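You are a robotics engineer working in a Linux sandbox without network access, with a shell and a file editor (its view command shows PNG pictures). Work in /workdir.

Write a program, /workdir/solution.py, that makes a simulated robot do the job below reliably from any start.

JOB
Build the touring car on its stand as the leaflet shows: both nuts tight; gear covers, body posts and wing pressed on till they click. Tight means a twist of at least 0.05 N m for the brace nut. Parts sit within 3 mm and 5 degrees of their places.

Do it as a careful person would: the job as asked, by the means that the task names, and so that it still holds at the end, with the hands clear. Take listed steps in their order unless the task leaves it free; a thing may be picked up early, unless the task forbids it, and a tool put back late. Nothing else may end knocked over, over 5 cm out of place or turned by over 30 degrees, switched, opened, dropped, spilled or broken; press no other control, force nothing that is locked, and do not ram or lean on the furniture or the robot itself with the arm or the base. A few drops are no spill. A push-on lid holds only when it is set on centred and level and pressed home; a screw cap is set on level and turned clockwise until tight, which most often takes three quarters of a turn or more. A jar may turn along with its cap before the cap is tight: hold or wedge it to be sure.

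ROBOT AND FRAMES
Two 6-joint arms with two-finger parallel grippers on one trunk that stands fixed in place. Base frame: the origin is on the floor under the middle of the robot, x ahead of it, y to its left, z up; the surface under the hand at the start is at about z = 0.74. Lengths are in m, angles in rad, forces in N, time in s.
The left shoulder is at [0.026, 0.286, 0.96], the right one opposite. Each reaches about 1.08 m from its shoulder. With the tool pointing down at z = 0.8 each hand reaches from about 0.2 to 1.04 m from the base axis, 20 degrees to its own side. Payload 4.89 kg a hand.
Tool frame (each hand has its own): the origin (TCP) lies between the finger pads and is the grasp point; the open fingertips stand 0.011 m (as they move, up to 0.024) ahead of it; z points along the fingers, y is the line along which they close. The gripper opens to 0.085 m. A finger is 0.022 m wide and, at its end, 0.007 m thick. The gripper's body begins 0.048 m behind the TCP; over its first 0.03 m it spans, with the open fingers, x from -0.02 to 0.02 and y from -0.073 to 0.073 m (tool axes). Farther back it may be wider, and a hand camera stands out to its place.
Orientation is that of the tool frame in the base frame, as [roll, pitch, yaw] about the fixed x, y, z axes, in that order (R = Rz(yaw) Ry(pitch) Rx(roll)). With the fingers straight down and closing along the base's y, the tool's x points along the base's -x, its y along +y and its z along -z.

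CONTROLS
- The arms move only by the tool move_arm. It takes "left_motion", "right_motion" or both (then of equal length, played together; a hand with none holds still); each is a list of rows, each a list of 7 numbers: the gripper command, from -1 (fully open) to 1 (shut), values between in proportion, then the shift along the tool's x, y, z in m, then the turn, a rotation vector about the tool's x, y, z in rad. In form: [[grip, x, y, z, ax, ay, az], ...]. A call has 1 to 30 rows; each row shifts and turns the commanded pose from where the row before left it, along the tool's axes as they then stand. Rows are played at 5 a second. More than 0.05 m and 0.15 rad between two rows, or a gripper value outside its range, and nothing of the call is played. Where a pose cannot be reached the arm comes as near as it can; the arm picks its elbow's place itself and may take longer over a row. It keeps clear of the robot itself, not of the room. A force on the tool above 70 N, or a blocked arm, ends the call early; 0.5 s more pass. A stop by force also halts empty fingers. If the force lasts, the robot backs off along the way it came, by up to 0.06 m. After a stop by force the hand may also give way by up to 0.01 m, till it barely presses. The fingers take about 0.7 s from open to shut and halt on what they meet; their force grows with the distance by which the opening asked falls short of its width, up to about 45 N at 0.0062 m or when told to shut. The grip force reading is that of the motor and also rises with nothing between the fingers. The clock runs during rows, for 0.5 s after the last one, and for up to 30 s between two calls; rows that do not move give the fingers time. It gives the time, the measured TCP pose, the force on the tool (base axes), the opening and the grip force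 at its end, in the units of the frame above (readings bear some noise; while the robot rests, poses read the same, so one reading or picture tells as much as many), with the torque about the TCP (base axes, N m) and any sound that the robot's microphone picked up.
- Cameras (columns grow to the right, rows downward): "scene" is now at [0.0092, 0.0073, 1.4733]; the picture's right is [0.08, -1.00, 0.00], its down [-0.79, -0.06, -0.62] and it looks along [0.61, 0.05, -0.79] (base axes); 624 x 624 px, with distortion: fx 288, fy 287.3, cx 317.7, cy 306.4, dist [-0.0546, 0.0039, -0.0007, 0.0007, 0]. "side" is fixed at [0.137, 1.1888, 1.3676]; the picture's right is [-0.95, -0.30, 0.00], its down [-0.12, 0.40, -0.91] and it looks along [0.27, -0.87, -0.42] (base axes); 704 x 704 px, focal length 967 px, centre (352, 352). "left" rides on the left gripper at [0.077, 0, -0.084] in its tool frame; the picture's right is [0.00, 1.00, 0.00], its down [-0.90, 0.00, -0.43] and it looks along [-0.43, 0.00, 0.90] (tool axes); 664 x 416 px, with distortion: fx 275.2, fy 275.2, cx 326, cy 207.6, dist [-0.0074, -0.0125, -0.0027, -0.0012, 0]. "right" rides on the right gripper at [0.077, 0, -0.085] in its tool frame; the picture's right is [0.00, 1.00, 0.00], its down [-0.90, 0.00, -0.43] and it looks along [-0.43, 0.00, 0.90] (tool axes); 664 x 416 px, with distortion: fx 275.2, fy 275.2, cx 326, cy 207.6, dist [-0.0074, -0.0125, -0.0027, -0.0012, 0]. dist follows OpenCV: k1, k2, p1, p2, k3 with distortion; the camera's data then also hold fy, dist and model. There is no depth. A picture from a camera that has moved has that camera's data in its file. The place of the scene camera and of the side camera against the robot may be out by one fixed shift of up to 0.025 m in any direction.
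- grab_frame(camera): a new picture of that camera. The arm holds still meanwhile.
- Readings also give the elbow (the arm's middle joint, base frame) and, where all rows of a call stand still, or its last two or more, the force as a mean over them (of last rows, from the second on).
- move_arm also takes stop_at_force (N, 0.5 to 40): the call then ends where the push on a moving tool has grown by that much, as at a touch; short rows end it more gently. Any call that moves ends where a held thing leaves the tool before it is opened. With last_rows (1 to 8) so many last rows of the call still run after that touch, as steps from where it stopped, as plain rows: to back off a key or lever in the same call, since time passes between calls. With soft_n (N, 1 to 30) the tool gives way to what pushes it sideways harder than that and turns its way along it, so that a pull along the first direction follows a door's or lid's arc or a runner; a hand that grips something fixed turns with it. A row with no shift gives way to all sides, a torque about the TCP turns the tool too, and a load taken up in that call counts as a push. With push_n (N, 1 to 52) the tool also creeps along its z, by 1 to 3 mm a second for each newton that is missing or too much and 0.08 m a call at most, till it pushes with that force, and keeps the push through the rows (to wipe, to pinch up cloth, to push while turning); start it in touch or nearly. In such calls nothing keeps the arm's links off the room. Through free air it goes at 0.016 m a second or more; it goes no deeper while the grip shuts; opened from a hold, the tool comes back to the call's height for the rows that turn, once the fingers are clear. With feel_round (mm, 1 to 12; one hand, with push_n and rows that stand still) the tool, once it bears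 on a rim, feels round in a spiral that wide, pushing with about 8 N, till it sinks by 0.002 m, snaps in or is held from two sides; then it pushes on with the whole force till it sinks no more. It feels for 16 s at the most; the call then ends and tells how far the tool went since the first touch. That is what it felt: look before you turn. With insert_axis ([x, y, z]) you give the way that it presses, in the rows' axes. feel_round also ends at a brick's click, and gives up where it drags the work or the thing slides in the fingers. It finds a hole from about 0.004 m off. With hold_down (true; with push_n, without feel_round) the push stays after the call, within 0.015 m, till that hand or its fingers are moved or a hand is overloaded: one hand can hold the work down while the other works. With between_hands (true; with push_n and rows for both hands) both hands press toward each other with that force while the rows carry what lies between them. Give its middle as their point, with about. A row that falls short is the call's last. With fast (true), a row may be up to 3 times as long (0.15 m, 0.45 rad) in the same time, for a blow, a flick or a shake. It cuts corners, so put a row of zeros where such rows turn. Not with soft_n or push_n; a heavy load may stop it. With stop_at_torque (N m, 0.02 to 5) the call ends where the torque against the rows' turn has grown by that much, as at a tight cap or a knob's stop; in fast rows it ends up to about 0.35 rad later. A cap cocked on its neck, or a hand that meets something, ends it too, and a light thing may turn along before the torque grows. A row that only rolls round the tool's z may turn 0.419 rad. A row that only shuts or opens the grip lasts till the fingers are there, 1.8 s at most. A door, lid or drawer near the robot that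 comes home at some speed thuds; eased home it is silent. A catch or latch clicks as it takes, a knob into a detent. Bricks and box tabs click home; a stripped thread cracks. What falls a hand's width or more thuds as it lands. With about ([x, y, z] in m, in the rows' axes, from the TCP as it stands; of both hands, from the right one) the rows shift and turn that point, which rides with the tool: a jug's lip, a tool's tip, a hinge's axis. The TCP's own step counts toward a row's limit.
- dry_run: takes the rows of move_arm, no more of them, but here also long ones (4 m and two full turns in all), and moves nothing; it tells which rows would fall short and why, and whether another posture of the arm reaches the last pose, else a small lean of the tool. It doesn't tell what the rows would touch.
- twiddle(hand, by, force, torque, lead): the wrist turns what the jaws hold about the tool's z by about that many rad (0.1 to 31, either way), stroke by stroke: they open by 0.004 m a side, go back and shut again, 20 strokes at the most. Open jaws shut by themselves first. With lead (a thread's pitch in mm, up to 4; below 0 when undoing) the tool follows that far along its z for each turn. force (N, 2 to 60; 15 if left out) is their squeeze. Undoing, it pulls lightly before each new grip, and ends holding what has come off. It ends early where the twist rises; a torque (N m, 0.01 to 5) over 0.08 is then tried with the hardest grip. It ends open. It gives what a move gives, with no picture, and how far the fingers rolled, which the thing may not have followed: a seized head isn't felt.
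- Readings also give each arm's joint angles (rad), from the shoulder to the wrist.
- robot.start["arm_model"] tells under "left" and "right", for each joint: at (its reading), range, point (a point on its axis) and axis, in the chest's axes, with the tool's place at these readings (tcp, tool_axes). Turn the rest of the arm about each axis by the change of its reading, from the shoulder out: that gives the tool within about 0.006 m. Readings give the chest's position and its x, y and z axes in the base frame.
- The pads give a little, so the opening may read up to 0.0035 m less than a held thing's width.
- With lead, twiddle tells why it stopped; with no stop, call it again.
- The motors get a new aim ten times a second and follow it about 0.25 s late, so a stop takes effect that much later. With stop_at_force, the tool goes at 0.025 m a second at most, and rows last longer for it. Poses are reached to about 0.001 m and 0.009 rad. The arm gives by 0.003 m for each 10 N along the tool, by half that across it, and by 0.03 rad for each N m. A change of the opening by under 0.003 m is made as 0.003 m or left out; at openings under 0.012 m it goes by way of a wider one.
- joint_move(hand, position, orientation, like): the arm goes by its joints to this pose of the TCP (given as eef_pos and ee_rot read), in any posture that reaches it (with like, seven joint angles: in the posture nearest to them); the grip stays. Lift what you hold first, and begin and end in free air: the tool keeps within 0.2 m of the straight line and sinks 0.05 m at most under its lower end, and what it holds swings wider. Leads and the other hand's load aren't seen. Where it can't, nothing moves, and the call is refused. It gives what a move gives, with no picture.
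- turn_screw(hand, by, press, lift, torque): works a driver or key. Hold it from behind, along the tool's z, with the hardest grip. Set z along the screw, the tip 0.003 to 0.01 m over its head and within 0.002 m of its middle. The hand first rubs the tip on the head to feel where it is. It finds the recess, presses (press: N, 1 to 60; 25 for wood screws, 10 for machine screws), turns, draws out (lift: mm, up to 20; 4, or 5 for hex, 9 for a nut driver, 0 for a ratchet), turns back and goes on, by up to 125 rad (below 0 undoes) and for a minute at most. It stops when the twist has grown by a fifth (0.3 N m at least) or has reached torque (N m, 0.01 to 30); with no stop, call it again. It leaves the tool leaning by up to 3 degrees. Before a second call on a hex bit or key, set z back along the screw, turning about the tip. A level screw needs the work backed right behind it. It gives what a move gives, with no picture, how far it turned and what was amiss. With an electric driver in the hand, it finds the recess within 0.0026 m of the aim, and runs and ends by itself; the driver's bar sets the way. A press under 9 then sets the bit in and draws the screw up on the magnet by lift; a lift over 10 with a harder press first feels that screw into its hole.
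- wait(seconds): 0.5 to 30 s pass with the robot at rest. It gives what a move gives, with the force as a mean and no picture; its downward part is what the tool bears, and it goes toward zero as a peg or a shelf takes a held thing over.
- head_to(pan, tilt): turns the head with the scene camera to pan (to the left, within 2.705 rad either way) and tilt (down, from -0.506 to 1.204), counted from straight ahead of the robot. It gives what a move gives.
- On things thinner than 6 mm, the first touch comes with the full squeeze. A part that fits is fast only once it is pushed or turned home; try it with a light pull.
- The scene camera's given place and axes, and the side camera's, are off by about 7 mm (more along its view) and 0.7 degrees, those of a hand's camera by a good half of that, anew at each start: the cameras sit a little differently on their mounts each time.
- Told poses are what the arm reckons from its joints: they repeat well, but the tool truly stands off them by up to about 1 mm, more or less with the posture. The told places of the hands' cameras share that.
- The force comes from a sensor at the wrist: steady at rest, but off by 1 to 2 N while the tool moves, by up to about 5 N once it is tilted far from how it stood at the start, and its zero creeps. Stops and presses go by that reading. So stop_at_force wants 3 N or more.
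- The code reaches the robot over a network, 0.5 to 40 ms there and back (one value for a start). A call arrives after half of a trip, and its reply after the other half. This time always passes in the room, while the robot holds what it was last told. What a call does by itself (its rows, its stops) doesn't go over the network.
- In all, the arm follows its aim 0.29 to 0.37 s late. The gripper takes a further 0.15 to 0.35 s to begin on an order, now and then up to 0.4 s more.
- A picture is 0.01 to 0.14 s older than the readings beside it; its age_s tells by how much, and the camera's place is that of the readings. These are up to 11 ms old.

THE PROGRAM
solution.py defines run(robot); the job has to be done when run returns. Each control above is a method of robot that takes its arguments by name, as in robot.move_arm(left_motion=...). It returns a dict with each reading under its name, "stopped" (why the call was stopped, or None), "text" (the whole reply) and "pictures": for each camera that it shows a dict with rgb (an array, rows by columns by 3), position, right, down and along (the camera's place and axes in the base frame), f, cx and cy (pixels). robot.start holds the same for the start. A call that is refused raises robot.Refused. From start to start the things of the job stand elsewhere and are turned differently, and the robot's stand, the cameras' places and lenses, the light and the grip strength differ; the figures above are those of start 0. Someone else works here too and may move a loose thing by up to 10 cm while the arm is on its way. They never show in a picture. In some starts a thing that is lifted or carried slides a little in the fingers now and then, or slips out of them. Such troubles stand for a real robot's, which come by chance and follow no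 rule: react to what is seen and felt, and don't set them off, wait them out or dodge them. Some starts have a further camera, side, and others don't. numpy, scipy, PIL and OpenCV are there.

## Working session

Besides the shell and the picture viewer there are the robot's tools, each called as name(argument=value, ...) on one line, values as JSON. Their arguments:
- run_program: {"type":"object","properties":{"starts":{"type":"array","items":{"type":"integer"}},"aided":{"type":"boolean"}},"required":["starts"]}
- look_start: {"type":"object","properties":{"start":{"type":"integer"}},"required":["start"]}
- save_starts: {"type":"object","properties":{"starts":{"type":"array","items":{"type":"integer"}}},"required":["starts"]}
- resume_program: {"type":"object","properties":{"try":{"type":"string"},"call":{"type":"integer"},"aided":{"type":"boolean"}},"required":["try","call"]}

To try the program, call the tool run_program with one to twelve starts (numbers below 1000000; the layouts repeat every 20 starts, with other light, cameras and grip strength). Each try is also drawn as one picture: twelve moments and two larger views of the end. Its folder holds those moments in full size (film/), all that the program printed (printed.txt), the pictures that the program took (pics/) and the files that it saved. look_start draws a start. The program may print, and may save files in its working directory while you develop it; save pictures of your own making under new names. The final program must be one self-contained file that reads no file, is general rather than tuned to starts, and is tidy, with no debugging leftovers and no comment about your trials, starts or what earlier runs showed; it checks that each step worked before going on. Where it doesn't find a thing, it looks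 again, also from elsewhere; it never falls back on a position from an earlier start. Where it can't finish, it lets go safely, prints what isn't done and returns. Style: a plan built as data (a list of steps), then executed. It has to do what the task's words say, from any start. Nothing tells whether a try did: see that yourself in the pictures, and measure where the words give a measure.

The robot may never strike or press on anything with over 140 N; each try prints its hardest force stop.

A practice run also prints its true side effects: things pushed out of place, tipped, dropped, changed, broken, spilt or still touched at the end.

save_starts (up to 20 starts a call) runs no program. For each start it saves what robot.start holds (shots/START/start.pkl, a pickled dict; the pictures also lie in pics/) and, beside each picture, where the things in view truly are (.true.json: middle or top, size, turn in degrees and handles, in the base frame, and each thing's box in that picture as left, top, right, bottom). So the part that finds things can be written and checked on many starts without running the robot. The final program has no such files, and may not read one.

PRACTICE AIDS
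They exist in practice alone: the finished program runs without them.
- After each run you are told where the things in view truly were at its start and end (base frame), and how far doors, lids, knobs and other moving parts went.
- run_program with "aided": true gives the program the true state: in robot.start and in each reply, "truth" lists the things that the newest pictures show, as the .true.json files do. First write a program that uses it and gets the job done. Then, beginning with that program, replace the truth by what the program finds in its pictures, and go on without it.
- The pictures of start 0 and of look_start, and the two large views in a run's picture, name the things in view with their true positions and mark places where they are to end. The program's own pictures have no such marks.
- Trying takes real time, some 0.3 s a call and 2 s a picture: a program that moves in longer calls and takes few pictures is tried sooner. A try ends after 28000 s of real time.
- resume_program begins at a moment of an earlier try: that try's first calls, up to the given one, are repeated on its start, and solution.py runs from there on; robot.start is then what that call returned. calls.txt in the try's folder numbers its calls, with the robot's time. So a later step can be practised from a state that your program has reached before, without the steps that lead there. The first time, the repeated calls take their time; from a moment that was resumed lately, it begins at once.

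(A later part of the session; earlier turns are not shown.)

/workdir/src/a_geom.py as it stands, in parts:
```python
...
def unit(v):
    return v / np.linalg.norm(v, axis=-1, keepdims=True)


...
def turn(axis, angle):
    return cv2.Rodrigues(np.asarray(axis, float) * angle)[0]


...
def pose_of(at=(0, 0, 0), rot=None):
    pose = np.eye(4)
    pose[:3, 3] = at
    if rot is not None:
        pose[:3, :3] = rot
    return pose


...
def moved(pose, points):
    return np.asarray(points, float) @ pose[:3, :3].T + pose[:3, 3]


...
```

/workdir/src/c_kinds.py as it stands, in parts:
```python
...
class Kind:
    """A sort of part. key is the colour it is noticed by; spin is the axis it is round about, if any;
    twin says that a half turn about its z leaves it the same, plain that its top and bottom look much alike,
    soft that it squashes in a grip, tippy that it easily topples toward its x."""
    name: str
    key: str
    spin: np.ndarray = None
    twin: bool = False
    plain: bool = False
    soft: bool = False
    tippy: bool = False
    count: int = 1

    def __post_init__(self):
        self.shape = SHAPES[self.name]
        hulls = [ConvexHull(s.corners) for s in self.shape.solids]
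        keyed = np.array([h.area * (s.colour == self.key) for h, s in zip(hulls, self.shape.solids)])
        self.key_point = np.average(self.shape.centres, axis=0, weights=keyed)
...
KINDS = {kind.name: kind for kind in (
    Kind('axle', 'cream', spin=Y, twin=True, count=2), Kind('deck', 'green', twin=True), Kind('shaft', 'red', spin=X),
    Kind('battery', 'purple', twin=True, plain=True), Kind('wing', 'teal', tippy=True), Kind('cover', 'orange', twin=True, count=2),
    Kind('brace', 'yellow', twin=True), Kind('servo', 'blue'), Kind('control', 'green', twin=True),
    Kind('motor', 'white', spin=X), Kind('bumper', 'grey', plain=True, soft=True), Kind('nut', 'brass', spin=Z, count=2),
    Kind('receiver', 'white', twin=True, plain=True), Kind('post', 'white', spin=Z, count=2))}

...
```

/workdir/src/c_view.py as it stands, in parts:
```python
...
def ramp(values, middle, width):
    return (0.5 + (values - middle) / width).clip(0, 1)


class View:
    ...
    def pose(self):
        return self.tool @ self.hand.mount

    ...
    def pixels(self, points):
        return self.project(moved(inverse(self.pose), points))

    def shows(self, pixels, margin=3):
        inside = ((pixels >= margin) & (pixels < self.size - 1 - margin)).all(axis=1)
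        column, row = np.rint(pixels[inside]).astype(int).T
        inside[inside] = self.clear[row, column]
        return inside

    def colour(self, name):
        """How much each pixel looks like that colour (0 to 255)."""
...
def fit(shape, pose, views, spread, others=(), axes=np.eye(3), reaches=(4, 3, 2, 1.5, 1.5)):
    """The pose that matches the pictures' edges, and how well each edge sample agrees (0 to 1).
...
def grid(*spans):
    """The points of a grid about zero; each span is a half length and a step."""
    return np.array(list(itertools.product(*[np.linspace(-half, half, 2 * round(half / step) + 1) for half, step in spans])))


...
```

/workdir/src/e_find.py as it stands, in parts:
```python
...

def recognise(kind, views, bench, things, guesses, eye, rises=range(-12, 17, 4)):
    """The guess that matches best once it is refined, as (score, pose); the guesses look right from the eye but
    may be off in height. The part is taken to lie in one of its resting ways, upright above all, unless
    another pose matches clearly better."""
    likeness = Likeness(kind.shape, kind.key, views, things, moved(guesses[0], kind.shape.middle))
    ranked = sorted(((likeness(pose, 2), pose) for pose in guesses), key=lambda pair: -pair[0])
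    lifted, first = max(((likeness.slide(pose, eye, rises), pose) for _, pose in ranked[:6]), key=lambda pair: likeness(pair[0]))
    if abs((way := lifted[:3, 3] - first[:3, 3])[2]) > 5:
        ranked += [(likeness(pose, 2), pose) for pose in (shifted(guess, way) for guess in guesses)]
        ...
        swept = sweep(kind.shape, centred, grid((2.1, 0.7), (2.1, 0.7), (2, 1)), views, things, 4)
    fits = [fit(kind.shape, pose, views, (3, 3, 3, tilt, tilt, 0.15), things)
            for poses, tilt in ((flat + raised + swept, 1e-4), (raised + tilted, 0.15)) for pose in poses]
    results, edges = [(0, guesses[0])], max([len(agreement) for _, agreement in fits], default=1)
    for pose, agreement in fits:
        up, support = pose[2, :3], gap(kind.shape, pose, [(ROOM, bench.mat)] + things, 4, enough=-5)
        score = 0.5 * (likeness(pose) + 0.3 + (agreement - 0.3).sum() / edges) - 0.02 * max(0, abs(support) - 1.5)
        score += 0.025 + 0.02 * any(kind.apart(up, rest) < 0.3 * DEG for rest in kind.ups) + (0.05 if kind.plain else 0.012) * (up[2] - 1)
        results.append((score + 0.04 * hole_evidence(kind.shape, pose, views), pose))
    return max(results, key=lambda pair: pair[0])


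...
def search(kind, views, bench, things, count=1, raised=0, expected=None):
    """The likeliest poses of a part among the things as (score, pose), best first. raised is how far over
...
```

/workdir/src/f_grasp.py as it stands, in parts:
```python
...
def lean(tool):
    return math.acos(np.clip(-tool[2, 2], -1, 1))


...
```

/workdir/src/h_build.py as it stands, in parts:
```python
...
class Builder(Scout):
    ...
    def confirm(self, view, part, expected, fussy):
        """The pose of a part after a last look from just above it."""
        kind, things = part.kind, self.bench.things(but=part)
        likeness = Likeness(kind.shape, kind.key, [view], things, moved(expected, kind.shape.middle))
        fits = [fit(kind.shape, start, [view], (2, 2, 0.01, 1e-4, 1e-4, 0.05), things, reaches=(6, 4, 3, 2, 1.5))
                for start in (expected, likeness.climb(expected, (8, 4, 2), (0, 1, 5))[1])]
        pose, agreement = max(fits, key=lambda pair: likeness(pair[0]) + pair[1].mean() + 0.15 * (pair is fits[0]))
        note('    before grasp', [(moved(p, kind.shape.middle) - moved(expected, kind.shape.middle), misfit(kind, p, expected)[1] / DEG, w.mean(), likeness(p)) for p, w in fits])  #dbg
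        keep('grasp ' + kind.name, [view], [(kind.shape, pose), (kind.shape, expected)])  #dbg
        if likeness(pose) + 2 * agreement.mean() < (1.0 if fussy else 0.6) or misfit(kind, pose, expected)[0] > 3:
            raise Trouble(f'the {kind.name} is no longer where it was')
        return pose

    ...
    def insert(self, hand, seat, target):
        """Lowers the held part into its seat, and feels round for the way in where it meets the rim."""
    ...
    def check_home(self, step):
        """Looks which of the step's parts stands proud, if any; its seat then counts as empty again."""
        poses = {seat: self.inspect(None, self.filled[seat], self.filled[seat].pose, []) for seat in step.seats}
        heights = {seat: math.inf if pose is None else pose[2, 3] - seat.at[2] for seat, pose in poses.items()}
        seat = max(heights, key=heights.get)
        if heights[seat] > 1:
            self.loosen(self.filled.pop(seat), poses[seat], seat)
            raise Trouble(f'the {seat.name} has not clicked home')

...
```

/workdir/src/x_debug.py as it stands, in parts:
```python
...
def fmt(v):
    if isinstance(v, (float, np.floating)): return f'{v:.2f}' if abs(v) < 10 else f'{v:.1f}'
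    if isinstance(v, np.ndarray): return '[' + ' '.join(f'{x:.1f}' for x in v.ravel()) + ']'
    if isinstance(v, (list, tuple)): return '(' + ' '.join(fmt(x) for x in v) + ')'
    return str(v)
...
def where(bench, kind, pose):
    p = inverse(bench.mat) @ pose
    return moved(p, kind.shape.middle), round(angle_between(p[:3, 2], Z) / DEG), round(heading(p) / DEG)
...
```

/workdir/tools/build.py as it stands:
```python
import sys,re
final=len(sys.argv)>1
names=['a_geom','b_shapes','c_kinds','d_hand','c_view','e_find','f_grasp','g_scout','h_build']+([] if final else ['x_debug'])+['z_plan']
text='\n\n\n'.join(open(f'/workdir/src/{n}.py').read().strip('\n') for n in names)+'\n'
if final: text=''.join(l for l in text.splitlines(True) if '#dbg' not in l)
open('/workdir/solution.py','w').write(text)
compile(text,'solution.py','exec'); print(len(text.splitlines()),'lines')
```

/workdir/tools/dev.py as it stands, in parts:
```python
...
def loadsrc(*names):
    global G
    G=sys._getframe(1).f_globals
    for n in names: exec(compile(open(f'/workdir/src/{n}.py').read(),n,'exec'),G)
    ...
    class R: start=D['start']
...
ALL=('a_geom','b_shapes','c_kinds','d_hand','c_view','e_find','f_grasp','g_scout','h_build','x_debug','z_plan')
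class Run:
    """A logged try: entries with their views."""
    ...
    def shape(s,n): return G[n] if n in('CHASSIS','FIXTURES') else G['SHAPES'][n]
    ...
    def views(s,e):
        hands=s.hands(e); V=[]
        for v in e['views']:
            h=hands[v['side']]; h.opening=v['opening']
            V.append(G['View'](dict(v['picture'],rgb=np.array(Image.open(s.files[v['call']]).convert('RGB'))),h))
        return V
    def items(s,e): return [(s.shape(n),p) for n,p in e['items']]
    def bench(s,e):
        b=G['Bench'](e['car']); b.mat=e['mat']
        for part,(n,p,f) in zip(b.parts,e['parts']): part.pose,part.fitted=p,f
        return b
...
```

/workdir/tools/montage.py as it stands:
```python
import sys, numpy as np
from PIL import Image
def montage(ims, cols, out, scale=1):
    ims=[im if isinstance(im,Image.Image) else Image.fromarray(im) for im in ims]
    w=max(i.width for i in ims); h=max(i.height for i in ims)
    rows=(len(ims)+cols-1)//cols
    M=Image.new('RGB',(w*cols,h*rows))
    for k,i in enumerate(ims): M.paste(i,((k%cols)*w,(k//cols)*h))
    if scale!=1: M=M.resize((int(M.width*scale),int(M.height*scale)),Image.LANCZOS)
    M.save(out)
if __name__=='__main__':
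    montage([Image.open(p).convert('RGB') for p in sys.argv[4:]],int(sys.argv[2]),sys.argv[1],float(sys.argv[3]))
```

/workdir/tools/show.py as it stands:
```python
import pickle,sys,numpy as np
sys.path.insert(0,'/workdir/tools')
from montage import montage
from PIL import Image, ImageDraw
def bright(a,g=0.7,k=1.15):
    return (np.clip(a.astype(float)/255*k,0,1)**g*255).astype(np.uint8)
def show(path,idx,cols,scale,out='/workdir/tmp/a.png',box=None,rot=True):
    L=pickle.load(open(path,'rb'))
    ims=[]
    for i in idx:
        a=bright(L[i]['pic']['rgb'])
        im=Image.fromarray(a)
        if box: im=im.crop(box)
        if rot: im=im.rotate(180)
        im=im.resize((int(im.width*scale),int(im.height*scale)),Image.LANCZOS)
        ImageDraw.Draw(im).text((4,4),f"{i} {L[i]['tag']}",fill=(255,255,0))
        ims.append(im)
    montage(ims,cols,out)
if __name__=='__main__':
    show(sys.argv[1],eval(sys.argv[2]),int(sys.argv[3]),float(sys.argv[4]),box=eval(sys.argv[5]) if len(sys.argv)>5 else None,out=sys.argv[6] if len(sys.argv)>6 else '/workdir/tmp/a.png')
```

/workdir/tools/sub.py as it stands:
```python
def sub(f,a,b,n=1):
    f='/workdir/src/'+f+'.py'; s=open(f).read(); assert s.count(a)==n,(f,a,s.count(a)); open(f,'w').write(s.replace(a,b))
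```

View /workdir/tmp/a.png

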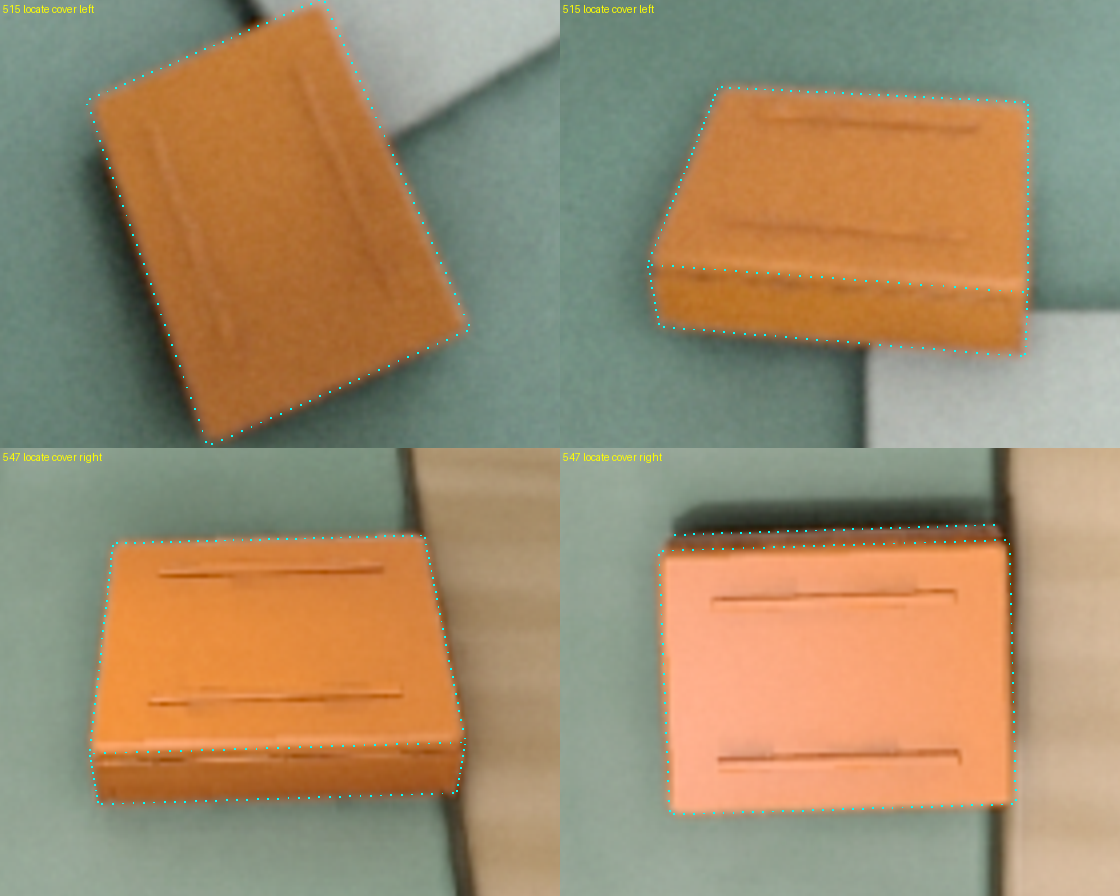

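```bash
cd /workdir && cat > tmp/n5.py <<'E'
import sys,glob; sys.path.insert(0,'/workdir/tools')
from dev import *
loadsrc(*ALL)
kind=KINDS['cover']
spots=grid((23,1),(17,1),(0,1))+12.5*Z
for d in sorted(glob.glob('runs/01[69]_*')):
    try: R=Run(d.split('/')[-1])
    except Exception as e: continue
    for e in R.log:
        if e['tag']=='locate cover':
            V=R.views(e); p=R.items(e)[0][1]
            if p[2,2]<-0.9: p=p@pose_of(12.5*Z,turn(X,math.pi))
            out=[]
            for v in V:
                px=v.pixels(moved(p,spots)); c,r=np.rint(px[v.shows(px)]).astype(int).T
                l=np.log(v.rgb[r,c].sum(axis=1)+10.)
                out.append(round(float(np.ptp(np.percentile(l,(5,75)))),2))
            print(d[-3:],e['call'],round(p[2,2],2),out,end=' | ')
    print()
E
OMP_NUM_THREADS=1 python tmp/n5.py
```

```text
101 407 0.99 [0.23, 0.1] | 101 437 0.05 [0.15, 0.13] | 101 441 0.02 [0.17, 0.03] | 101 453 0.08 [0.02, 0.15] | 101 457 0.05 [0.18, 0.1] | 101 462 0.98 [0.17, 0.11] | 101 492 1.0 [0.17, 0.14] | 101 519 1.0 [0.09, 1.09] | 101 533 1.0 [0.09, 1.0] | 101 547 1.0 [0.1, 0.94] | 101 561 1.0 [0.14, 0.96] | 101 577 1.0 [0.11, 1.13] | 101 591 1.0 [0.18, 1.31] | 101 605 1.0 [0.07, 1.05] | 101 619 1.0 [0.09, 1.05] | 101 633 1.0 [0.08, 1.03] | 101 647 1.0 [0.09, 1.13] | 101 661 1.0 [0.14, 1.07] | 101 675 1.0 [0.13, 1.02] | 101 689 1.0 [0.13, 1.01] | 101 703 1.0 [0.14, 1.06] | 101 717 1.0 [0.08, 1.12] | 101 731 1.0 [0.08, 1.13] | 101 745 1.0 [0.13, 1.32] | 101 759 1.0 [0.13, 1.32] | 101 773 1.0 [0.1, 1.12] | 101 787 1.0 [0.08, 1.26] | 


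107 372 1.0 [0.16, 0.22] | 107 404 0.98 [0.15, 0.14] | 

112 431 1.0 [0.17, 0.12] | 112 460 0.97 [0.25, 0.1] | 

116 383 0.98 [0.28, 0.08] | 116 411 0.99 [0.18, 0.13] | 
119 420 0.94 [0.09, 0.25] | 119 451 0.99 [0.15, 0.16] | 
202 600 0.98 [0.18, 0.12] | 202 631 1.0 [0.18, 0.16] | 202 662 1.0 [0.11, 0.22] | 

205 414 1.0 [0.15, 0.17] | 205 454 1.0 [0.18, 0.14] | 
208 426 1.0 [0.18, 0.16] | 208 458 1.0 [0.17, 0.14] | 
210 515 0.99 [0.18, 0.14] | 210 547 1.0 [0.17, 0.18] | 
211 482 1.0 [0.12, 0.14] | 211 514 1.0 [0.14, 0.29] | 
212 479 1.0 [0.15, 0.12] | 212 511 0.97 [0.39, 0.13] | 
213 545 0.98 [0.11, 0.15] | 213 578 1.0 [0.23, 0.13] | 
214 561 1.0 [0.14, 0.18] | 214 588 0.99 [0.92, 0.63] | 214 633 1.0 [0.74, 1.13] | 214 679 1.0 [0.94, 0.66] | 214 705 -0.01 [0.59, 0.97] | 214 749 1.0 [0.17, 0.25] | 
215 534 1.0 [0.21, 0.1] | 215 578 1.0 [0.19, 0.17] | 215 612 1.0 [0.17, 0.14] | 
217 454 1.0 [0.16, 0.15] | 217 486 1.0 [0.3, 0.15] | 
218 487 1.0 [0.16, 0.14] | 218 519 1.0 [0.2, 0.11] | 
```

```bash
cd /workdir && python - <<'E'
import sys; sys.path.insert(0,'/workdir/tools')
from sub import sub
sub('e_find','''def recognise(kind,''','''def patchiness(kind, pose, views):
    """How unevenly lit the part's top is in all the views that face it (0 to 1); a flat lid is lit evenly."""
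    x, y, z = kind.shape.high
    spots, spreads = moved(pose, grid((x - 3, 1), (y - 3, 1), (0, 1)) + z * Z), []
    for view in views:
        pixels = view.pixels(spots)
        column, row = np.rint(pixels[view.shows(pixels)]).astype(int).T
        shades = view.rgb[row, column][view.colour(kind.key)[row, column] > 60].sum(axis=1)
        if len(shades) > len(spots) / 2 and unit(view.pose[:3, 3] - pose[:3, 3]) @ pose[:3, 2] > 0.3:
            spreads.append(np.ptp(np.log(np.percentile(shades, (5, 75)) + 10)))
    return ramp(np.min(spreads), 0.42, 0.25) if spreads else 0


def recognise(kind,''')
sub('e_find','''        results.append((score + 0.04 * hole''','''        score -= 0.12 * patchiness(kind, pose, views) if kind.hollow else 0
        results.append((score + 0.04 * hole''')
sub('c_kinds','''    soft that it squashes in a grip, tippy that it easily topples toward its x."""''','''    hollow that it has a flat top and is open below, soft that it squashes in a grip, tippy that it easily
    topples toward its x."""''')
sub('c_kinds','''    soft: bool = False''','''    hollow: bool = False
    soft: bool = False''')
sub('c_kinds',"""Kind('wing', 'teal', tippy=True), Kind('cover', 'orange', twin=True, count=2),
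    Kind('brace', 'yellow', twin=True), Kind('servo', 'blue'), Kind('control', 'green', twin=True),
    Kind('motor', 'white', spin=X), Kind('bumper', 'grey', plain=True, soft=True), Kind('nut', 'brass', spin=Z, count=2),
    Kind('receiver',""","""Kind('wing', 'teal', tippy=True),
    Kind('cover', 'orange', twin=True, hollow=True, count=2), Kind('brace', 'yellow', twin=True), Kind('servo', 'blue'),
    Kind('control', 'green', twin=True), Kind('motor', 'white', spin=X), Kind('bumper', 'grey', plain=True, soft=True),
    Kind('nut', 'brass', spin=Z, count=2), Kind('receiver',""")
sub('c_kinds',"""plain=True), Kind('post', 'white', spin=Z, count=2))}""","""plain=True),
    Kind('post', 'white', spin=Z, count=2))}""")
sub('h_build','''        fits = [fit(kind.shape, start, [view], (2, 2, 0.01, 1e-4, 1e-4, 0.05), things, reaches=(6, 4, 3, 2, 1.5))
''','''        spread = (2, 2, 0.01 + lean(view.tool), 1e-4, 1e-4, 0.05)
        fits = [fit(kind.shape, start, [view], spread, things, reaches=(6, 4, 3, 2, 1.5))
''')
sub('h_build',"if heights[seat] > 1:","if heights[seat] > 0.6:")
E
cat > tmp/n6.py <<'E'
import sys,glob; sys.path.insert(0,'/workdir/tools')
from dev import *
loadsrc(*ALL)
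kind=KINDS['cover']
for d in sorted(glob.glob('runs/019_*')):
    try: R=Run(d.split('/')[-1])
    except Exception as e: continue
    for e in R.log:
        if e['tag']=='locate cover':
            V=R.views(e); b=R.bench(e); p0,exp=R.items(e)[0][1],R.items(e)[1][1]
            things=[(s,q) for s,q in b.things() if not (s is kind.shape and np.linalg.norm(q[:3,3]-p0[:3,3])<25)]
            if '214' in d:
                s,p=search(kind,V,b,things,expected=exp)[0]; print(d[-3:],e['call'],fmt((s,where(b,kind,p))))
            else: print(patchiness(kind,p0,V),end=' ')
E
OMP_NUM_THREADS=1 python tmp/n6.py
```

```text
0.0 0.0 0.0 0.0 0.0 0.0 0.0 0.0 0.0 0.0 0.0 0.0 0.0 0.0 0.0 214 561 (0.72 ([-363.9 35.5 7.8] 0 -128))
214 588 (0.61 ([-389.6 60.8 3.5] 173 75))
214 633 (0.64 ([-44.8 -222.9 6.2] 180 -1))
214 679 (0.70 ([-41.9 -218.3 6.7] 180 0))
214 705 (0.64 ([-41.9 -219.3 20.0] 90 0))
214 749 (0.75 ([419.9 37.3 -1.6] 0 62))
0.0 0.0 0.0 0.0 0.0 0.0 0.0 
```

```bash
cd /workdir && python tools/build.py && python -m pyflakes solution.py | head
```

```text
2137 lines
python3.13: No module named pyflakes
```

run_program(starts=[400,401,402,403,404,406,407,409,414,415,416,419], aided=true)

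```text
start 400: the program ran to its end; ended at 1910 s after 815 calls; force stops 0; side effects: none; picture: runs/021_start400/film.png
truly, at the start (base frame, m): drive battery middle [0.435, 0.382, 0.757], turned -90.0 degrees; battery brace middle [0.408, 0.295, 0.759], turned 144.0 degrees; receiver middle [0.573, 0.195, 0.756], turned -167.0 degrees; steering servo middle [0.455, 0.095, 0.764], turned -114.0 degrees; speed control middle [0.413, 0.142, 0.758], turned 163.0 degrees; drive motor middle [0.434, -0.041, 0.765], turned -90.0 degrees; wheel axle middle [0.632, 0.333, 0.778], turned -90.0 degrees; wheel axle middle [0.632, -0.151, 0.778], turned -90.0 degrees; drive shaft middle [0.434, -0.176, 0.769], turned -90.0 degrees; top deck middle [0.502, 0.092, 0.762], turned -90.0 degrees; foam bumper middle [0.5, 0.324, 0.756], turned 0.0 degrees; brace nut middle [0.352, 0.43, 0.748], turned -33.0 degrees; brace nut middle [0.668, -0.322, 0.746], turned -15.0 degrees; gear cover middle [0.508, 0.421, 0.755], turned -62.0 degrees; gear cover middle [0.611, -0.294, 0.751], turned -163.0 degrees; body post middle [0.657, 0.452, 0.754], turned 172.0 degrees
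truly, at the end (base frame, m): drive battery middle [0.597, 0.076, 0.779], turned 90.0 degrees; battery brace middle [0.597, 0.076, 0.795], turned 91.0 degrees; receiver middle [0.597, 0.146, 0.778], turned -89.0 degrees; steering servo middle [0.664, 0.15, 0.786], turned -90.0 degrees; speed control middle [0.665, 0.108, 0.78], turned -90.0 degrees; drive motor middle [0.659, 0.056, 0.79], turned -90.0 degrees; wheel axle middle [0.631, 0.19, 0.79], turned -90.0 degrees; wheel axle middle [0.632, -0.01, 0.79], turned -90.0 degrees; drive shaft middle [0.632, 0.09, 0.79], turned -90.0 degrees; top deck middle [0.632, 0.091, 0.817], turned 90.0 degrees; foam bumper middle [0.63, 0.245, 0.778], turned -89.0 degrees; brace nut middle [0.597, 0.122, 0.799], turned 54.0 degrees; brace nut middle [0.598, 0.03, 0.799], turned -159.0 degrees; gear cover middle [0.631, 0.191, 0.801], turned -90.0 degrees; gear cover middle [0.633, -0.009, 0.801], turned 90.0 degrees; body post middle [0.631, 0.222, 0.83], turned -26.0 degrees
The car is built.

start 401: the program ran to its end; ended at 2104 s after 874 calls; force stops 0; side effects: none; picture: runs/021_start401/film.png
truly, at the start (base frame, m): drive battery middle [0.535, 0.182, 0.757], turned -90.0 degrees; battery brace middle [0.505, 0.079, 0.757], turned 174.0 degrees; receiver middle [0.666, -0.043, 0.756], turned 162.0 degrees; steering servo middle [0.544, -0.116, 0.764], turned 77.0 degrees; speed control middle [0.55, -0.169, 0.758], turned 148.0 degrees; drive motor middle [0.534, -0.241, 0.765], turned -90.0 degrees; wheel axle middle [0.732, 0.133, 0.778], turned -90.0 degrees; wheel axle middle [0.732, -0.351, 0.778], turned -90.0 degrees; drive shaft middle [0.534, -0.376, 0.769], turned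 -90.0 degrees; top deck middle [0.602, -0.108, 0.762], turned -90.0 degrees; foam bumper middle [0.599, 0.124, 0.756], turned 0.0 degrees; brace nut middle [0.476, 0.129, 0.746], turned -18.0 degrees; brace nut middle [0.598, -0.526, 0.746], turned 50.0 degrees; gear cover middle [0.837, 0.264, 0.751], turned -178.0 degrees; gear cover middle [0.662, -0.484, 0.752], turned -159.0 degrees; body post middle [0.637, 0.246, 0.754], turned 155.0 degrees
truly, at the end (base frame, m): drive battery middle [0.697, -0.124, 0.779], turned 91.0 degrees; battery brace middle [0.698, -0.124, 0.795], turned 91.0 degrees; receiver middle [0.697, -0.054, 0.778], turned -90.0 degrees; steering servo middle [0.764, -0.05, 0.786], turned -89.0 degrees; speed control middle [0.765, -0.092, 0.78], turned -89.0 degrees; drive motor middle [0.759, -0.144, 0.79], turned -89.0 degrees; wheel axle middle [0.731, -0.01, 0.79], turned -89.0 degrees; wheel axle middle [0.734, -0.21, 0.79], turned -90.0 degrees; drive shaft middle [0.733, -0.109, 0.79], turned -89.0 degrees; top deck middle [0.732, -0.109, 0.817], turned 91.0 degrees; foam bumper middle [0.73, 0.045, 0.778], turned -89.0 degrees; brace nut middle [0.697, -0.078, 0.799], turned 99.0 degrees; brace nut middle [0.698, -0.17, 0.799], turned -131.0 degrees; gear cover middle [0.731, -0.009, 0.801], turned -89.0 degrees; gear cover middle [0.733, -0.209, 0.801], turned 90.0 degrees; body post middle [0.731, 0.022, 0.83], turned 83.0 degrees
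Trying again: the post slipped out of the fingers.
Trying again: the post slipped out of the fingers.
The car is built.

start 402: the program ran to its end; ended at 1960 s after 859 calls; force stops 0; side effects: none; picture: runs/021_start402/film.png
truly, at the start (base frame, m): drive battery middle [0.414, 0.398, 0.757], turned -30.0 degrees; battery brace middle [0.405, 0.254, 0.754], turned 93.0 degrees; receiver middle [0.561, 0.254, 0.756], turned 45.0 degrees; steering servo middle [0.416, 0.118, 0.764], turned -172.0 degrees; speed control middle [0.549, 0.174, 0.758], turned -98.0 degrees; drive motor middle [0.42, 0.01, 0.762], turned 83.0 degrees; wheel axle middle [0.632, 0.332, 0.778], turned -90.0 degrees; wheel axle middle [0.596, -0.143, 0.778], turned -75.0 degrees; drive shaft middle [0.434, -0.176, 0.769], turned -90.0 degrees; top deck middle [0.502, 0.092, 0.762], turned -90.0 degrees; foam bumper middle [0.5, 0.324, 0.756], turned 0.0 degrees; brace nut middle [0.45, 0.472, 0.748], turned 15.0 degrees; brace nut middle [0.675, -0.322, 0.746], turned 162.0 degrees; gear cover middle [0.731, 0.439, 0.752], turned 104.0 degrees; gear cover middle [0.573, -0.327, 0.747], turned -31.0 degrees; body post middle [0.574, 0.421, 0.754], turned 140.0 degrees
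truly, at the end (base frame, m): drive battery middle [0.598, 0.076, 0.779], turned -89.0 degrees; battery brace middle [0.597, 0.076, 0.795], turned -89.0 degrees; receiver middle [0.596, 0.147, 0.778], turned 91.0 degrees; steering servo middle [0.664, 0.151, 0.786], turned -89.0 degrees; speed control middle [0.664, 0.108, 0.78], turned -89.0 degrees; drive motor middle [0.659, 0.056, 0.79], turned -89.0 degrees; wheel axle middle [0.631, 0.19, 0.79], turned -89.0 degrees; wheel axle middle [0.633, -0.009, 0.79], turned -89.0 degrees; drive shaft middle [0.632, 0.09, 0.79], turned -89.0 degrees; top deck middle [0.633, 0.09, 0.817], turned -89.0 degrees; foam bumper middle [0.63, 0.245, 0.778], turned -90.0 degrees; brace nut middle [0.597, 0.122, 0.799], turned -66.0 degrees; brace nut middle [0.598, 0.03, 0.799], turned 12.0 degrees; gear cover middle [0.631, 0.191, 0.801], turned 91.0 degrees; gear cover middle [0.633, -0.009, 0.801], turned -90.0 degrees; body post middle [0.631, 0.222, 0.83], turned 101.0 degrees
Trying again: the servo slipped out of the fingers.
The car is built.

start 403: the program ran to its end; ended at 2036 s after 848 calls; force stops 0; side effects: none; picture: runs/021_start403/film.png
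truly, at the start (base frame, m): drive battery middle [0.615, 0.316, 0.757], turned -10.0 degrees; battery brace middle [0.619, 0.15, 0.754], turned 177.0 degrees; receiver middle [0.779, -0.083, 0.756], turned 56.0 degrees; steering servo middle [0.749, 0.016, 0.764], turned -17.0 degrees; speed control middle [0.616, 0.006, 0.758], turned 30.0 degrees; drive motor middle [0.634, -0.091, 0.765], turned -90.0 degrees; wheel axle middle [0.832, 0.283, 0.778], turned -90.0 degrees; wheel axle middle [0.832, -0.201, 0.778], turned -90.0 degrees; drive shaft middle [0.634, -0.226, 0.769], turned -90.0 degrees; top deck middle [0.702, 0.042, 0.762], turned -90.0 degrees; foam bumper middle [0.72, 0.306, 0.756], turned -177.0 degrees; brace nut middle [0.811, 0.42, 0.746], turned 109.0 degrees; brace nut middle [0.667, -0.358, 0.746], turned -82.0 degrees; gear cover middle [0.663, 0.421, 0.752], turned -168.0 degrees; gear cover middle [0.872, -0.375, 0.747], turned -119.0 degrees; body post middle [0.939, 0.403, 0.746], turned 180.0 degrees
truly, at the end (base frame, m): drive battery middle [0.797, 0.029, 0.779], turned -90.0 degrees; battery brace middle [0.797, 0.029, 0.795], turned 91.0 degrees; receiver middle [0.796, 0.098, 0.778], turned 90.0 degrees; steering servo middle [0.864, 0.102, 0.786], turned -90.0 degrees; speed control middle [0.865, 0.06, 0.78], turned -91.0 degrees; drive motor middle [0.859, 0.008, 0.79], turned -89.0 degrees; wheel axle middle [0.831, 0.143, 0.79], turned -90.0 degrees; wheel axle middle [0.832, -0.058, 0.79], turned -90.0 degrees; drive shaft middle [0.832, 0.043, 0.79], turned -90.0 degrees; top deck middle [0.832, 0.043, 0.817], turned 90.0 degrees; foam bumper middle [0.832, 0.197, 0.778], turned -90.0 degrees; brace nut middle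 [0.797, 0.075, 0.799], turned 61.0 degrees; brace nut middle [0.797, -0.017, 0.799], turned 131.0 degrees; gear cover middle [0.832, 0.143, 0.801], turned -90.0 degrees; gear cover middle [0.832, -0.057, 0.801], turned 90.0 degrees; body post middle [0.832, 0.174, 0.83], turned 165.0 degrees
The car is built.

start 404: the program ran to its end; ended at 1901 s after 815 calls; force stops 0; side effects: none; picture: runs/021_start404/film.png
truly, at the start (base frame, m): drive battery middle [0.43, 0.264, 0.757], turned 96.0 degrees; battery brace middle [0.435, 0.157, 0.762], turned -90.0 degrees; receiver middle [0.59, -0.16, 0.756], turned 175.0 degrees; steering servo middle [0.547, -0.133, 0.764], turned -38.0 degrees; speed control middle [0.428, -0.037, 0.758], turned 6.0 degrees; drive motor middle [0.434, -0.141, 0.765], turned -90.0 degrees; wheel axle middle [0.632, 0.233, 0.778], turned -90.0 degrees; wheel axle middle [0.632, -0.251, 0.778], turned -90.0 degrees; drive shaft middle [0.434, -0.276, 0.769], turned -90.0 degrees; top deck middle [0.502, -0.008, 0.762], turned -90.0 degrees; foam bumper middle [0.499, 0.224, 0.756], turned 0.0 degrees; brace nut middle [0.504, 0.32, 0.754], turned 123.0 degrees; brace nut middle [0.511, -0.322, 0.754], turned 110.0 degrees; gear cover middle [0.682, 0.314, 0.755], turned -90.0 degrees; gear cover middle [0.689, -0.37, 0.755], turned -102.0 degrees; body post middle [0.588, 0.334, 0.754], turned -176.0 degrees
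truly, at the end (base frame, m): drive battery middle [0.597, -0.022, 0.779], turned -90.0 degrees; battery brace middle [0.596, -0.023, 0.795], turned 90.0 degrees; receiver middle [0.597, 0.047, 0.778], turned -90.0 degrees; steering servo middle [0.665, 0.05, 0.786], turned -90.0 degrees; speed control middle [0.665, 0.008, 0.78], turned 90.0 degrees; drive motor middle [0.658, -0.044, 0.79], turned -90.0 degrees; wheel axle middle [0.632, 0.091, 0.79], turned -92.0 degrees; wheel axle middle [0.632, -0.109, 0.79], turned -90.0 degrees; drive shaft middle [0.632, -0.008, 0.79], turned -90.0 degrees; top deck middle [0.632, -0.009, 0.817], turned 90.0 degrees; foam bumper middle [0.632, 0.145, 0.778], turned -89.0 degrees; brace nut middle [0.597, 0.023, 0.799], turned -44.0 degrees; brace nut middle [0.597, -0.069, 0.799], turned -155.0 degrees; gear cover middle [0.632, 0.091, 0.801], turned 90.0 degrees; gear cover middle [0.632, -0.109, 0.801], turned 90.0 degrees; body post middle [0.632, 0.122, 0.83], turned 62.0 degrees
Trying again: the left hand met something on its way down.
The car is built.

start 406: the program ran to its end; ended at 1975 s after 823 calls; force stops 0; side effects: none; picture: runs/021_start406/film.png
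truly, at the start (base frame, m): drive battery middle [0.485, 0.232, 0.757], turned -90.0 degrees; battery brace middle [0.485, 0.107, 0.762], turned -90.0 degrees; receiver middle [0.624, 0.083, 0.756], turned 77.0 degrees; steering servo middle [0.457, -0.042, 0.764], turned 39.0 degrees; speed control middle [0.508, -0.125, 0.758], turned -146.0 degrees; drive motor middle [0.484, -0.191, 0.765], turned -90.0 degrees; wheel axle middle [0.682, 0.183, 0.778], turned -90.0 degrees; wheel axle middle [0.682, -0.301, 0.778], turned -90.0 degrees; drive shaft middle [0.484, -0.326, 0.769], turned -90.0 degrees; top deck middle [0.552, -0.058, 0.762], turned -90.0 degrees; foam bumper middle [0.549, 0.174, 0.756], turned 0.0 degrees; brace nut middle [0.433, 0.321, 0.746], turned -22.0 degrees; brace nut middle [0.688, -0.431, 0.748], turned 80.0 degrees; gear cover middle [0.791, 0.269, 0.752], turned 115.0 degrees; gear cover middle [0.743, -0.371, 0.755], turned 8.0 degrees; body post middle [0.419, 0.247, 0.746], turned -168.0 degrees
truly, at the end (base frame, m): drive battery middle [0.647, -0.071, 0.779], turned 90.0 degrees; battery brace middle [0.648, -0.071, 0.795], turned 90.0 degrees; receiver middle [0.648, -0.001, 0.778], turned 90.0 degrees; steering servo middle [0.715, 0.003, 0.786], turned -91.0 degrees; speed control middle [0.715, -0.04, 0.78], turned -90.0 degrees; drive motor middle [0.709, -0.091, 0.79], turned -90.0 degrees; wheel axle middle [0.683, 0.043, 0.79], turned -90.0 degrees; wheel axle middle [0.682, -0.157, 0.79], turned -90.0 degrees; drive shaft middle [0.682, -0.056, 0.79], turned -90.0 degrees; top deck middle [0.683, -0.056, 0.817], turned 90.0 degrees; foam bumper middle [0.683, 0.098, 0.778], turned -90.0 degrees; brace nut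 middle [0.647, -0.116, 0.799], turned 74.0 degrees; brace nut middle [0.647, -0.024, 0.799], turned -173.0 degrees; gear cover middle [0.683, 0.044, 0.801], turned 90.0 degrees; gear cover middle [0.682, -0.156, 0.801], turned -90.0 degrees; body post middle [0.683, 0.075, 0.83], turned 103.0 degrees
Trying again: the control is no longer where it was.
The car is built.

start 407: the program ran to its end; ended at 2089 s after 846 calls; force stops 0; side effects: none; picture: runs/021_start407/film.png
truly, at the start (base frame, m): drive battery middle [0.635, 0.182, 0.757], turned -90.0 degrees; battery brace middle [0.615, 0.078, 0.754], turned -56.0 degrees; receiver middle [0.751, -0.134, 0.756], turned -4.0 degrees; steering servo middle [0.635, -0.099, 0.764], turned -90.0 degrees; speed control middle [0.615, -0.051, 0.758], turned -177.0 degrees; drive motor middle [0.615, -0.175, 0.762], turned -78.0 degrees; wheel axle middle [0.832, 0.133, 0.778], turned -90.0 degrees; wheel axle middle [0.832, -0.351, 0.778], turned -90.0 degrees; drive shaft middle [0.634, -0.376, 0.769], turned -90.0 degrees; top deck middle [0.702, -0.108, 0.762], turned -90.0 degrees; foam bumper middle [0.699, 0.124, 0.756], turned 0.0 degrees; brace nut middle [0.786, 0.232, 0.754], turned -22.0 degrees; brace nut middle [0.691, -0.441, 0.754], turned 10.0 degrees; gear cover middle [0.85, 0.253, 0.755], turned 51.0 degrees; gear cover middle [0.786, -0.476, 0.754], turned 127.0 degrees; body post middle [0.736, 0.247, 0.754], turned -132.0 degrees
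truly, at the end (base frame, m): drive battery middle [0.797, -0.124, 0.779], turned 90.0 degrees; battery brace middle [0.798, -0.124, 0.795], turned -90.0 degrees; receiver middle [0.797, -0.053, 0.778], turned 89.0 degrees; steering servo middle [0.865, -0.05, 0.786], turned -90.0 degrees; speed control middle [0.865, -0.092, 0.78], turned 90.0 degrees; drive motor middle [0.859, -0.145, 0.79], turned -90.0 degrees; wheel axle middle [0.832, -0.009, 0.79], turned 90.0 degrees; wheel axle middle [0.832, -0.209, 0.79], turned -92.0 degrees; drive shaft middle [0.832, -0.11, 0.79], turned -90.0 degrees; top deck middle [0.832, -0.109, 0.817], turned 90.0 degrees; foam bumper middle [0.833, 0.046, 0.778], turned -90.0 degrees; brace nut middle [0.798, -0.077, 0.799], turned 160.0 degrees; brace nut middle [0.797, -0.169, 0.799], turned -76.0 degrees; gear cover middle [0.833, -0.009, 0.801], turned 90.0 degrees; gear cover middle [0.832, -0.209, 0.801], turned 90.0 degrees; body post middle [0.833, 0.022, 0.83], turned 57.0 degrees
Trying again: the motor slipped out of the fingers.
The car is built.

start 409: the program ran to its end; ended at 2024 s after 846 calls; force stops 0; side effects: none; picture: runs/021_start409/film.png
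truly, at the start (base frame, m): drive battery middle [0.646, 0.311, 0.757], turned -110.0 degrees; battery brace middle [0.62, 0.09, 0.759], turned 58.0 degrees; receiver middle [0.777, 0.119, 0.756], turned 21.0 degrees; steering servo middle [0.747, -0.073, 0.764], turned -161.0 degrees; speed control middle [0.659, -0.055, 0.758], turned -116.0 degrees; drive motor middle [0.634, -0.141, 0.765], turned -90.0 degrees; wheel axle middle [0.832, 0.233, 0.778], turned -90.0 degrees; wheel axle middle [0.832, -0.251, 0.778], turned -90.0 degrees; drive shaft middle [0.634, -0.276, 0.769], turned -90.0 degrees; top deck middle [0.702, -0.008, 0.762], turned -90.0 degrees; foam bumper middle [0.7, 0.224, 0.756], turned 0.0 degrees; brace nut middle [0.812, 0.369, 0.746], turned -22.0 degrees; brace nut middle [0.741, -0.382, 0.748], turned -154.0 degrees; gear cover middle [0.882, 0.314, 0.755], turned -90.0 degrees; gear cover middle [0.803, -0.324, 0.755], turned -176.0 degrees; body post middle [0.922, 0.316, 0.754], turned -90.0 degrees
truly, at the end (base frame, m): drive battery middle [0.796, -0.024, 0.779], turned 89.0 degrees; battery brace middle [0.798, -0.023, 0.795], turned -91.0 degrees; receiver middle [0.797, 0.047, 0.778], turned 89.0 degrees; steering servo middle [0.865, 0.049, 0.786], turned -90.0 degrees; speed control middle [0.865, 0.007, 0.78], turned 90.0 degrees; drive motor middle [0.858, -0.045, 0.79], turned -91.0 degrees; wheel axle middle [0.834, 0.09, 0.79], turned -91.0 degrees; wheel axle middle [0.832, -0.11, 0.79], turned -91.0 degrees; drive shaft middle [0.832, -0.009, 0.79], turned -91.0 degrees; top deck middle [0.832, -0.01, 0.817], turned -91.0 degrees; foam bumper middle [0.833, 0.145, 0.778], turned -90.0 degrees; brace nut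 middle [0.797, 0.023, 0.799], turned -53.0 degrees; brace nut middle [0.796, -0.069, 0.799], turned 25.0 degrees; gear cover middle [0.833, 0.09, 0.801], turned -91.0 degrees; gear cover middle [0.831, -0.11, 0.801], turned 89.0 degrees; body post middle [0.833, 0.121, 0.83], turned 33.0 degrees
Trying again: the brace is no longer where it was.
The car is built.

start 414: the program ran to its end; ended at 1975 s after 807 calls; force stops 0; side effects: none; picture: runs/021_start414/film.png
truly, at the start (base frame, m): drive battery middle [0.535, 0.182, 0.757], turned -90.0 degrees; battery brace middle [0.557, 0.036, 0.758], turned 106.0 degrees; receiver middle [0.653, -0.195, 0.756], turned 100.0 degrees; steering servo middle [0.518, -0.149, 0.764], turned 26.0 degrees; speed control middle [0.64, 0.037, 0.758], turned -82.0 degrees; drive motor middle [0.534, -0.241, 0.765], turned -90.0 degrees; wheel axle middle [0.732, 0.133, 0.778], turned -90.0 degrees; wheel axle middle [0.687, -0.338, 0.778], turned 89.0 degrees; drive shaft middle [0.534, -0.376, 0.769], turned -90.0 degrees; top deck middle [0.602, -0.108, 0.762], turned -90.0 degrees; foam bumper middle [0.59, 0.165, 0.756], turned 161.0 degrees; brace nut middle [0.584, 0.247, 0.754], turned -143.0 degrees; brace nut middle [0.706, -0.531, 0.746], turned 2.0 degrees; gear cover middle [0.768, 0.255, 0.755], turned -38.0 degrees; gear cover middle [0.77, -0.528, 0.747], turned 152.0 degrees; body post middle [0.472, 0.256, 0.746], turned -154.0 degrees
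truly, at the end (base frame, m): drive battery middle [0.697, -0.121, 0.779], turned 91.0 degrees; battery brace middle [0.698, -0.121, 0.795], turned -89.0 degrees; receiver middle [0.697, -0.051, 0.778], turned -89.0 degrees; steering servo middle [0.765, -0.047, 0.786], turned -89.0 degrees; speed control middle [0.765, -0.089, 0.78], turned -89.0 degrees; drive motor middle [0.759, -0.141, 0.79], turned -90.0 degrees; wheel axle middle [0.73, -0.006, 0.79], turned -89.0 degrees; wheel axle middle [0.733, -0.206, 0.79], turned 91.0 degrees; drive shaft middle [0.732, -0.107, 0.79], turned -89.0 degrees; top deck middle [0.732, -0.106, 0.817], turned 91.0 degrees; foam bumper middle [0.73, 0.048, 0.778], turned -90.0 degrees; brace nut middle [0.697, -0.075, 0.799], turned 62.0 degrees; brace nut middle [0.698, -0.167, 0.799], turned -179.0 degrees; gear cover middle [0.731, -0.006, 0.801], turned 91.0 degrees; gear cover middle [0.733, -0.206, 0.801], turned 90.0 degrees; body post middle [0.73, 0.025, 0.83], turned -170.0 degrees
The car is built.

start 415: the program ran to its end; ended at 2215 s after 927 calls; force stops 0; side effects: none; picture: runs/021_start415/film.png
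truly, at the start (base frame, m): drive battery middle [0.561, 0.277, 0.757], turned 13.0 degrees; battery brace middle [0.585, 0.157, 0.762], turned -90.0 degrees; receiver middle [0.821, 0.121, 0.756], turned 92.0 degrees; steering servo middle [0.692, -0.046, 0.764], turned -18.0 degrees; speed control middle [0.614, -0.044, 0.758], turned 87.0 degrees; drive motor middle [0.584, -0.141, 0.765], turned -90.0 degrees; wheel axle middle [0.782, 0.233, 0.778], turned -90.0 degrees; wheel axle middle [0.782, -0.251, 0.778], turned -90.0 degrees; drive shaft middle [0.584, -0.276, 0.769], turned -90.0 degrees; top deck middle [0.652, -0.008, 0.762], turned -90.0 degrees; foam bumper middle [0.65, 0.224, 0.756], turned 0.0 degrees; brace nut middle [0.857, 0.337, 0.754], turned -83.0 degrees; brace nut middle [0.801, -0.384, 0.746], turned -56.0 degrees; gear cover middle [0.796, 0.313, 0.755], turned -148.0 degrees; gear cover middle [0.667, -0.423, 0.747], turned -104.0 degrees; body post middle [0.671, 0.335, 0.754], turned -20.0 degrees
truly, at the end (base frame, m): drive battery middle [0.748, -0.022, 0.779], turned -90.0 degrees; battery brace middle [0.746, -0.022, 0.795], turned 90.0 degrees; receiver middle [0.748, 0.047, 0.778], turned 90.0 degrees; steering servo middle [0.815, 0.051, 0.786], turned -91.0 degrees; speed control middle [0.815, 0.008, 0.78], turned 90.0 degrees; drive motor middle [0.809, -0.044, 0.79], turned -90.0 degrees; wheel axle middle [0.782, 0.092, 0.79], turned -91.0 degrees; wheel axle middle [0.782, -0.109, 0.79], turned -90.0 degrees; drive shaft middle [0.782, -0.009, 0.79], turned -90.0 degrees; top deck middle [0.782, -0.009, 0.817], turned 90.0 degrees; foam bumper middle [0.783, 0.146, 0.778], turned -89.0 degrees; brace nut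 middle [0.747, 0.024, 0.799], turned -19.0 degrees; brace nut middle [0.747, -0.068, 0.799], turned 162.0 degrees; gear cover middle [0.782, 0.091, 0.801], turned -90.0 degrees; gear cover middle [0.782, -0.109, 0.801], turned 90.0 degrees; body post middle [0.782, 0.122, 0.83], turned 167.0 degrees
Trying again: the bumper slipped out of the fingers.
The car is built.

start 416: the program ran to its end; ended at 2148 s after 879 calls; force stops 0; side effects: none; picture: runs/021_start416/film.png
truly, at the start (base frame, m): drive battery middle [0.485, 0.182, 0.757], turned -90.0 degrees; battery brace middle [0.459, 0.048, 0.758], turned 153.0 degrees; receiver middle [0.757, -0.11, 0.756], turned -153.0 degrees; steering servo middle [0.462, -0.093, 0.764], turned 80.0 degrees; speed control middle [0.731, 0.085, 0.758], turned -7.0 degrees; drive motor middle [0.484, -0.241, 0.765], turned -90.0 degrees; wheel axle middle [0.673, 0.229, 0.778], turned -89.0 degrees; wheel axle middle [0.731, -0.375, 0.778], turned -2.0 degrees; drive shaft middle [0.485, -0.376, 0.769], turned -90.0 degrees; top deck middle [0.552, -0.108, 0.762], turned -90.0 degrees; foam bumper middle [0.549, 0.124, 0.756], turned 0.0 degrees; brace nut middle [0.534, 0.249, 0.754], turned 101.0 degrees; brace nut middle [0.581, -0.484, 0.746], turned 30.0 degrees; gear cover middle [0.786, 0.237, 0.753], turned -165.0 degrees; gear cover middle [0.654, -0.497, 0.751], turned 93.0 degrees; body post middle [0.479, 0.246, 0.754], turned 70.0 degrees
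truly, at the end (base frame, m): drive battery middle [0.646, -0.123, 0.779], turned 89.0 degrees; battery brace middle [0.647, -0.123, 0.795], turned -91.0 degrees; receiver middle [0.648, -0.053, 0.778], turned -91.0 degrees; steering servo middle [0.715, -0.051, 0.789], turned -90.0 degrees; speed control middle [0.715, -0.093, 0.783], turned 89.0 degrees; drive motor middle [0.708, -0.145, 0.792], turned -91.0 degrees; wheel axle middle [0.682, -0.01, 0.791], turned -80.0 degrees; wheel axle middle [0.68, -0.21, 0.791], turned -90.0 degrees; drive shaft middle [0.682, -0.11, 0.791], turned -91.0 degrees; top deck middle [0.68, -0.11, 0.819], turned 89.0 degrees; foam bumper middle [0.684, 0.045, 0.78], turned -90.0 degrees; brace nut middle [0.647, -0.077, 0.799], turned 132.0 degrees; brace nut middle [0.646, -0.169, 0.799], turned 177.0 degrees; gear cover middle [0.682, -0.009, 0.803], turned -91.0 degrees; gear cover middle [0.68, -0.209, 0.803], turned -91.0 degrees; body post middle [0.682, 0.022, 0.832], turned 150.0 degrees
Trying again: the post is no longer where it was.
The car is built.

start 419: the program ran to its end; ended at 2207 s after 959 calls; force stops 0; side effects: none; picture: runs/021_start419/film.png
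truly, at the start (base frame, m): drive battery middle [0.478, 0.32, 0.757], turned 97.0 degrees; battery brace middle [0.593, -0.027, 0.754], turned 79.0 degrees; receiver middle [0.672, 0.218, 0.756], turned -170.0 degrees; steering servo middle [0.476, 0.217, 0.764], turned -41.0 degrees; speed control middle [0.46, 0.119, 0.758], turned -9.0 degrees; drive motor middle [0.486, -0.091, 0.765], turned -90.0 degrees; wheel axle middle [0.682, 0.283, 0.778], turned -90.0 degrees; wheel axle middle [0.699, -0.201, 0.778], turned -90.0 degrees; drive shaft middle [0.484, -0.226, 0.769], turned -90.0 degrees; top deck middle [0.552, 0.042, 0.762], turned -90.0 degrees; foam bumper middle [0.55, 0.322, 0.756], turned 152.0 degrees; brace nut middle [0.427, 0.322, 0.746], turned -27.0 degrees; brace nut middle [0.616, -0.377, 0.746], turned -169.0 degrees; gear cover middle [0.677, 0.41, 0.754], turned 177.0 degrees; gear cover middle [0.744, -0.35, 0.751], turned 125.0 degrees; body post middle [0.741, 0.419, 0.746], turned 76.0 degrees
truly, at the end (base frame, m): drive battery middle [0.648, 0.027, 0.779], turned -91.0 degrees; battery brace middle [0.646, 0.027, 0.795], turned -91.0 degrees; receiver middle [0.648, 0.097, 0.778], turned 89.0 degrees; steering servo middle [0.715, 0.099, 0.786], turned -90.0 degrees; speed control middle [0.716, 0.057, 0.78], turned 89.0 degrees; drive motor middle [0.709, 0.005, 0.79], turned -91.0 degrees; wheel axle middle [0.683, 0.14, 0.79], turned -91.0 degrees; wheel axle middle [0.681, -0.059, 0.79], turned -91.0 degrees; drive shaft middle [0.683, 0.04, 0.79], turned -91.0 degrees; top deck middle [0.682, 0.04, 0.817], turned 89.0 degrees; foam bumper middle [0.684, 0.194, 0.778], turned -90.0 degrees; brace nut middle [0.648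, 0.073, 0.799], turned 78.0 degrees; brace nut middle [0.647, -0.019, 0.799], turned 36.0 degrees; gear cover middle [0.683, 0.14, 0.801], turned -91.0 degrees; gear cover middle [0.681, -0.06, 0.801], turned 89.0 degrees; body post middle [0.684, 0.171, 0.83], turned -32.0 degrees
Trying again: the battery is no longer where it was.
Trying again: the bumper does not go into its seat.
The car is built.
```

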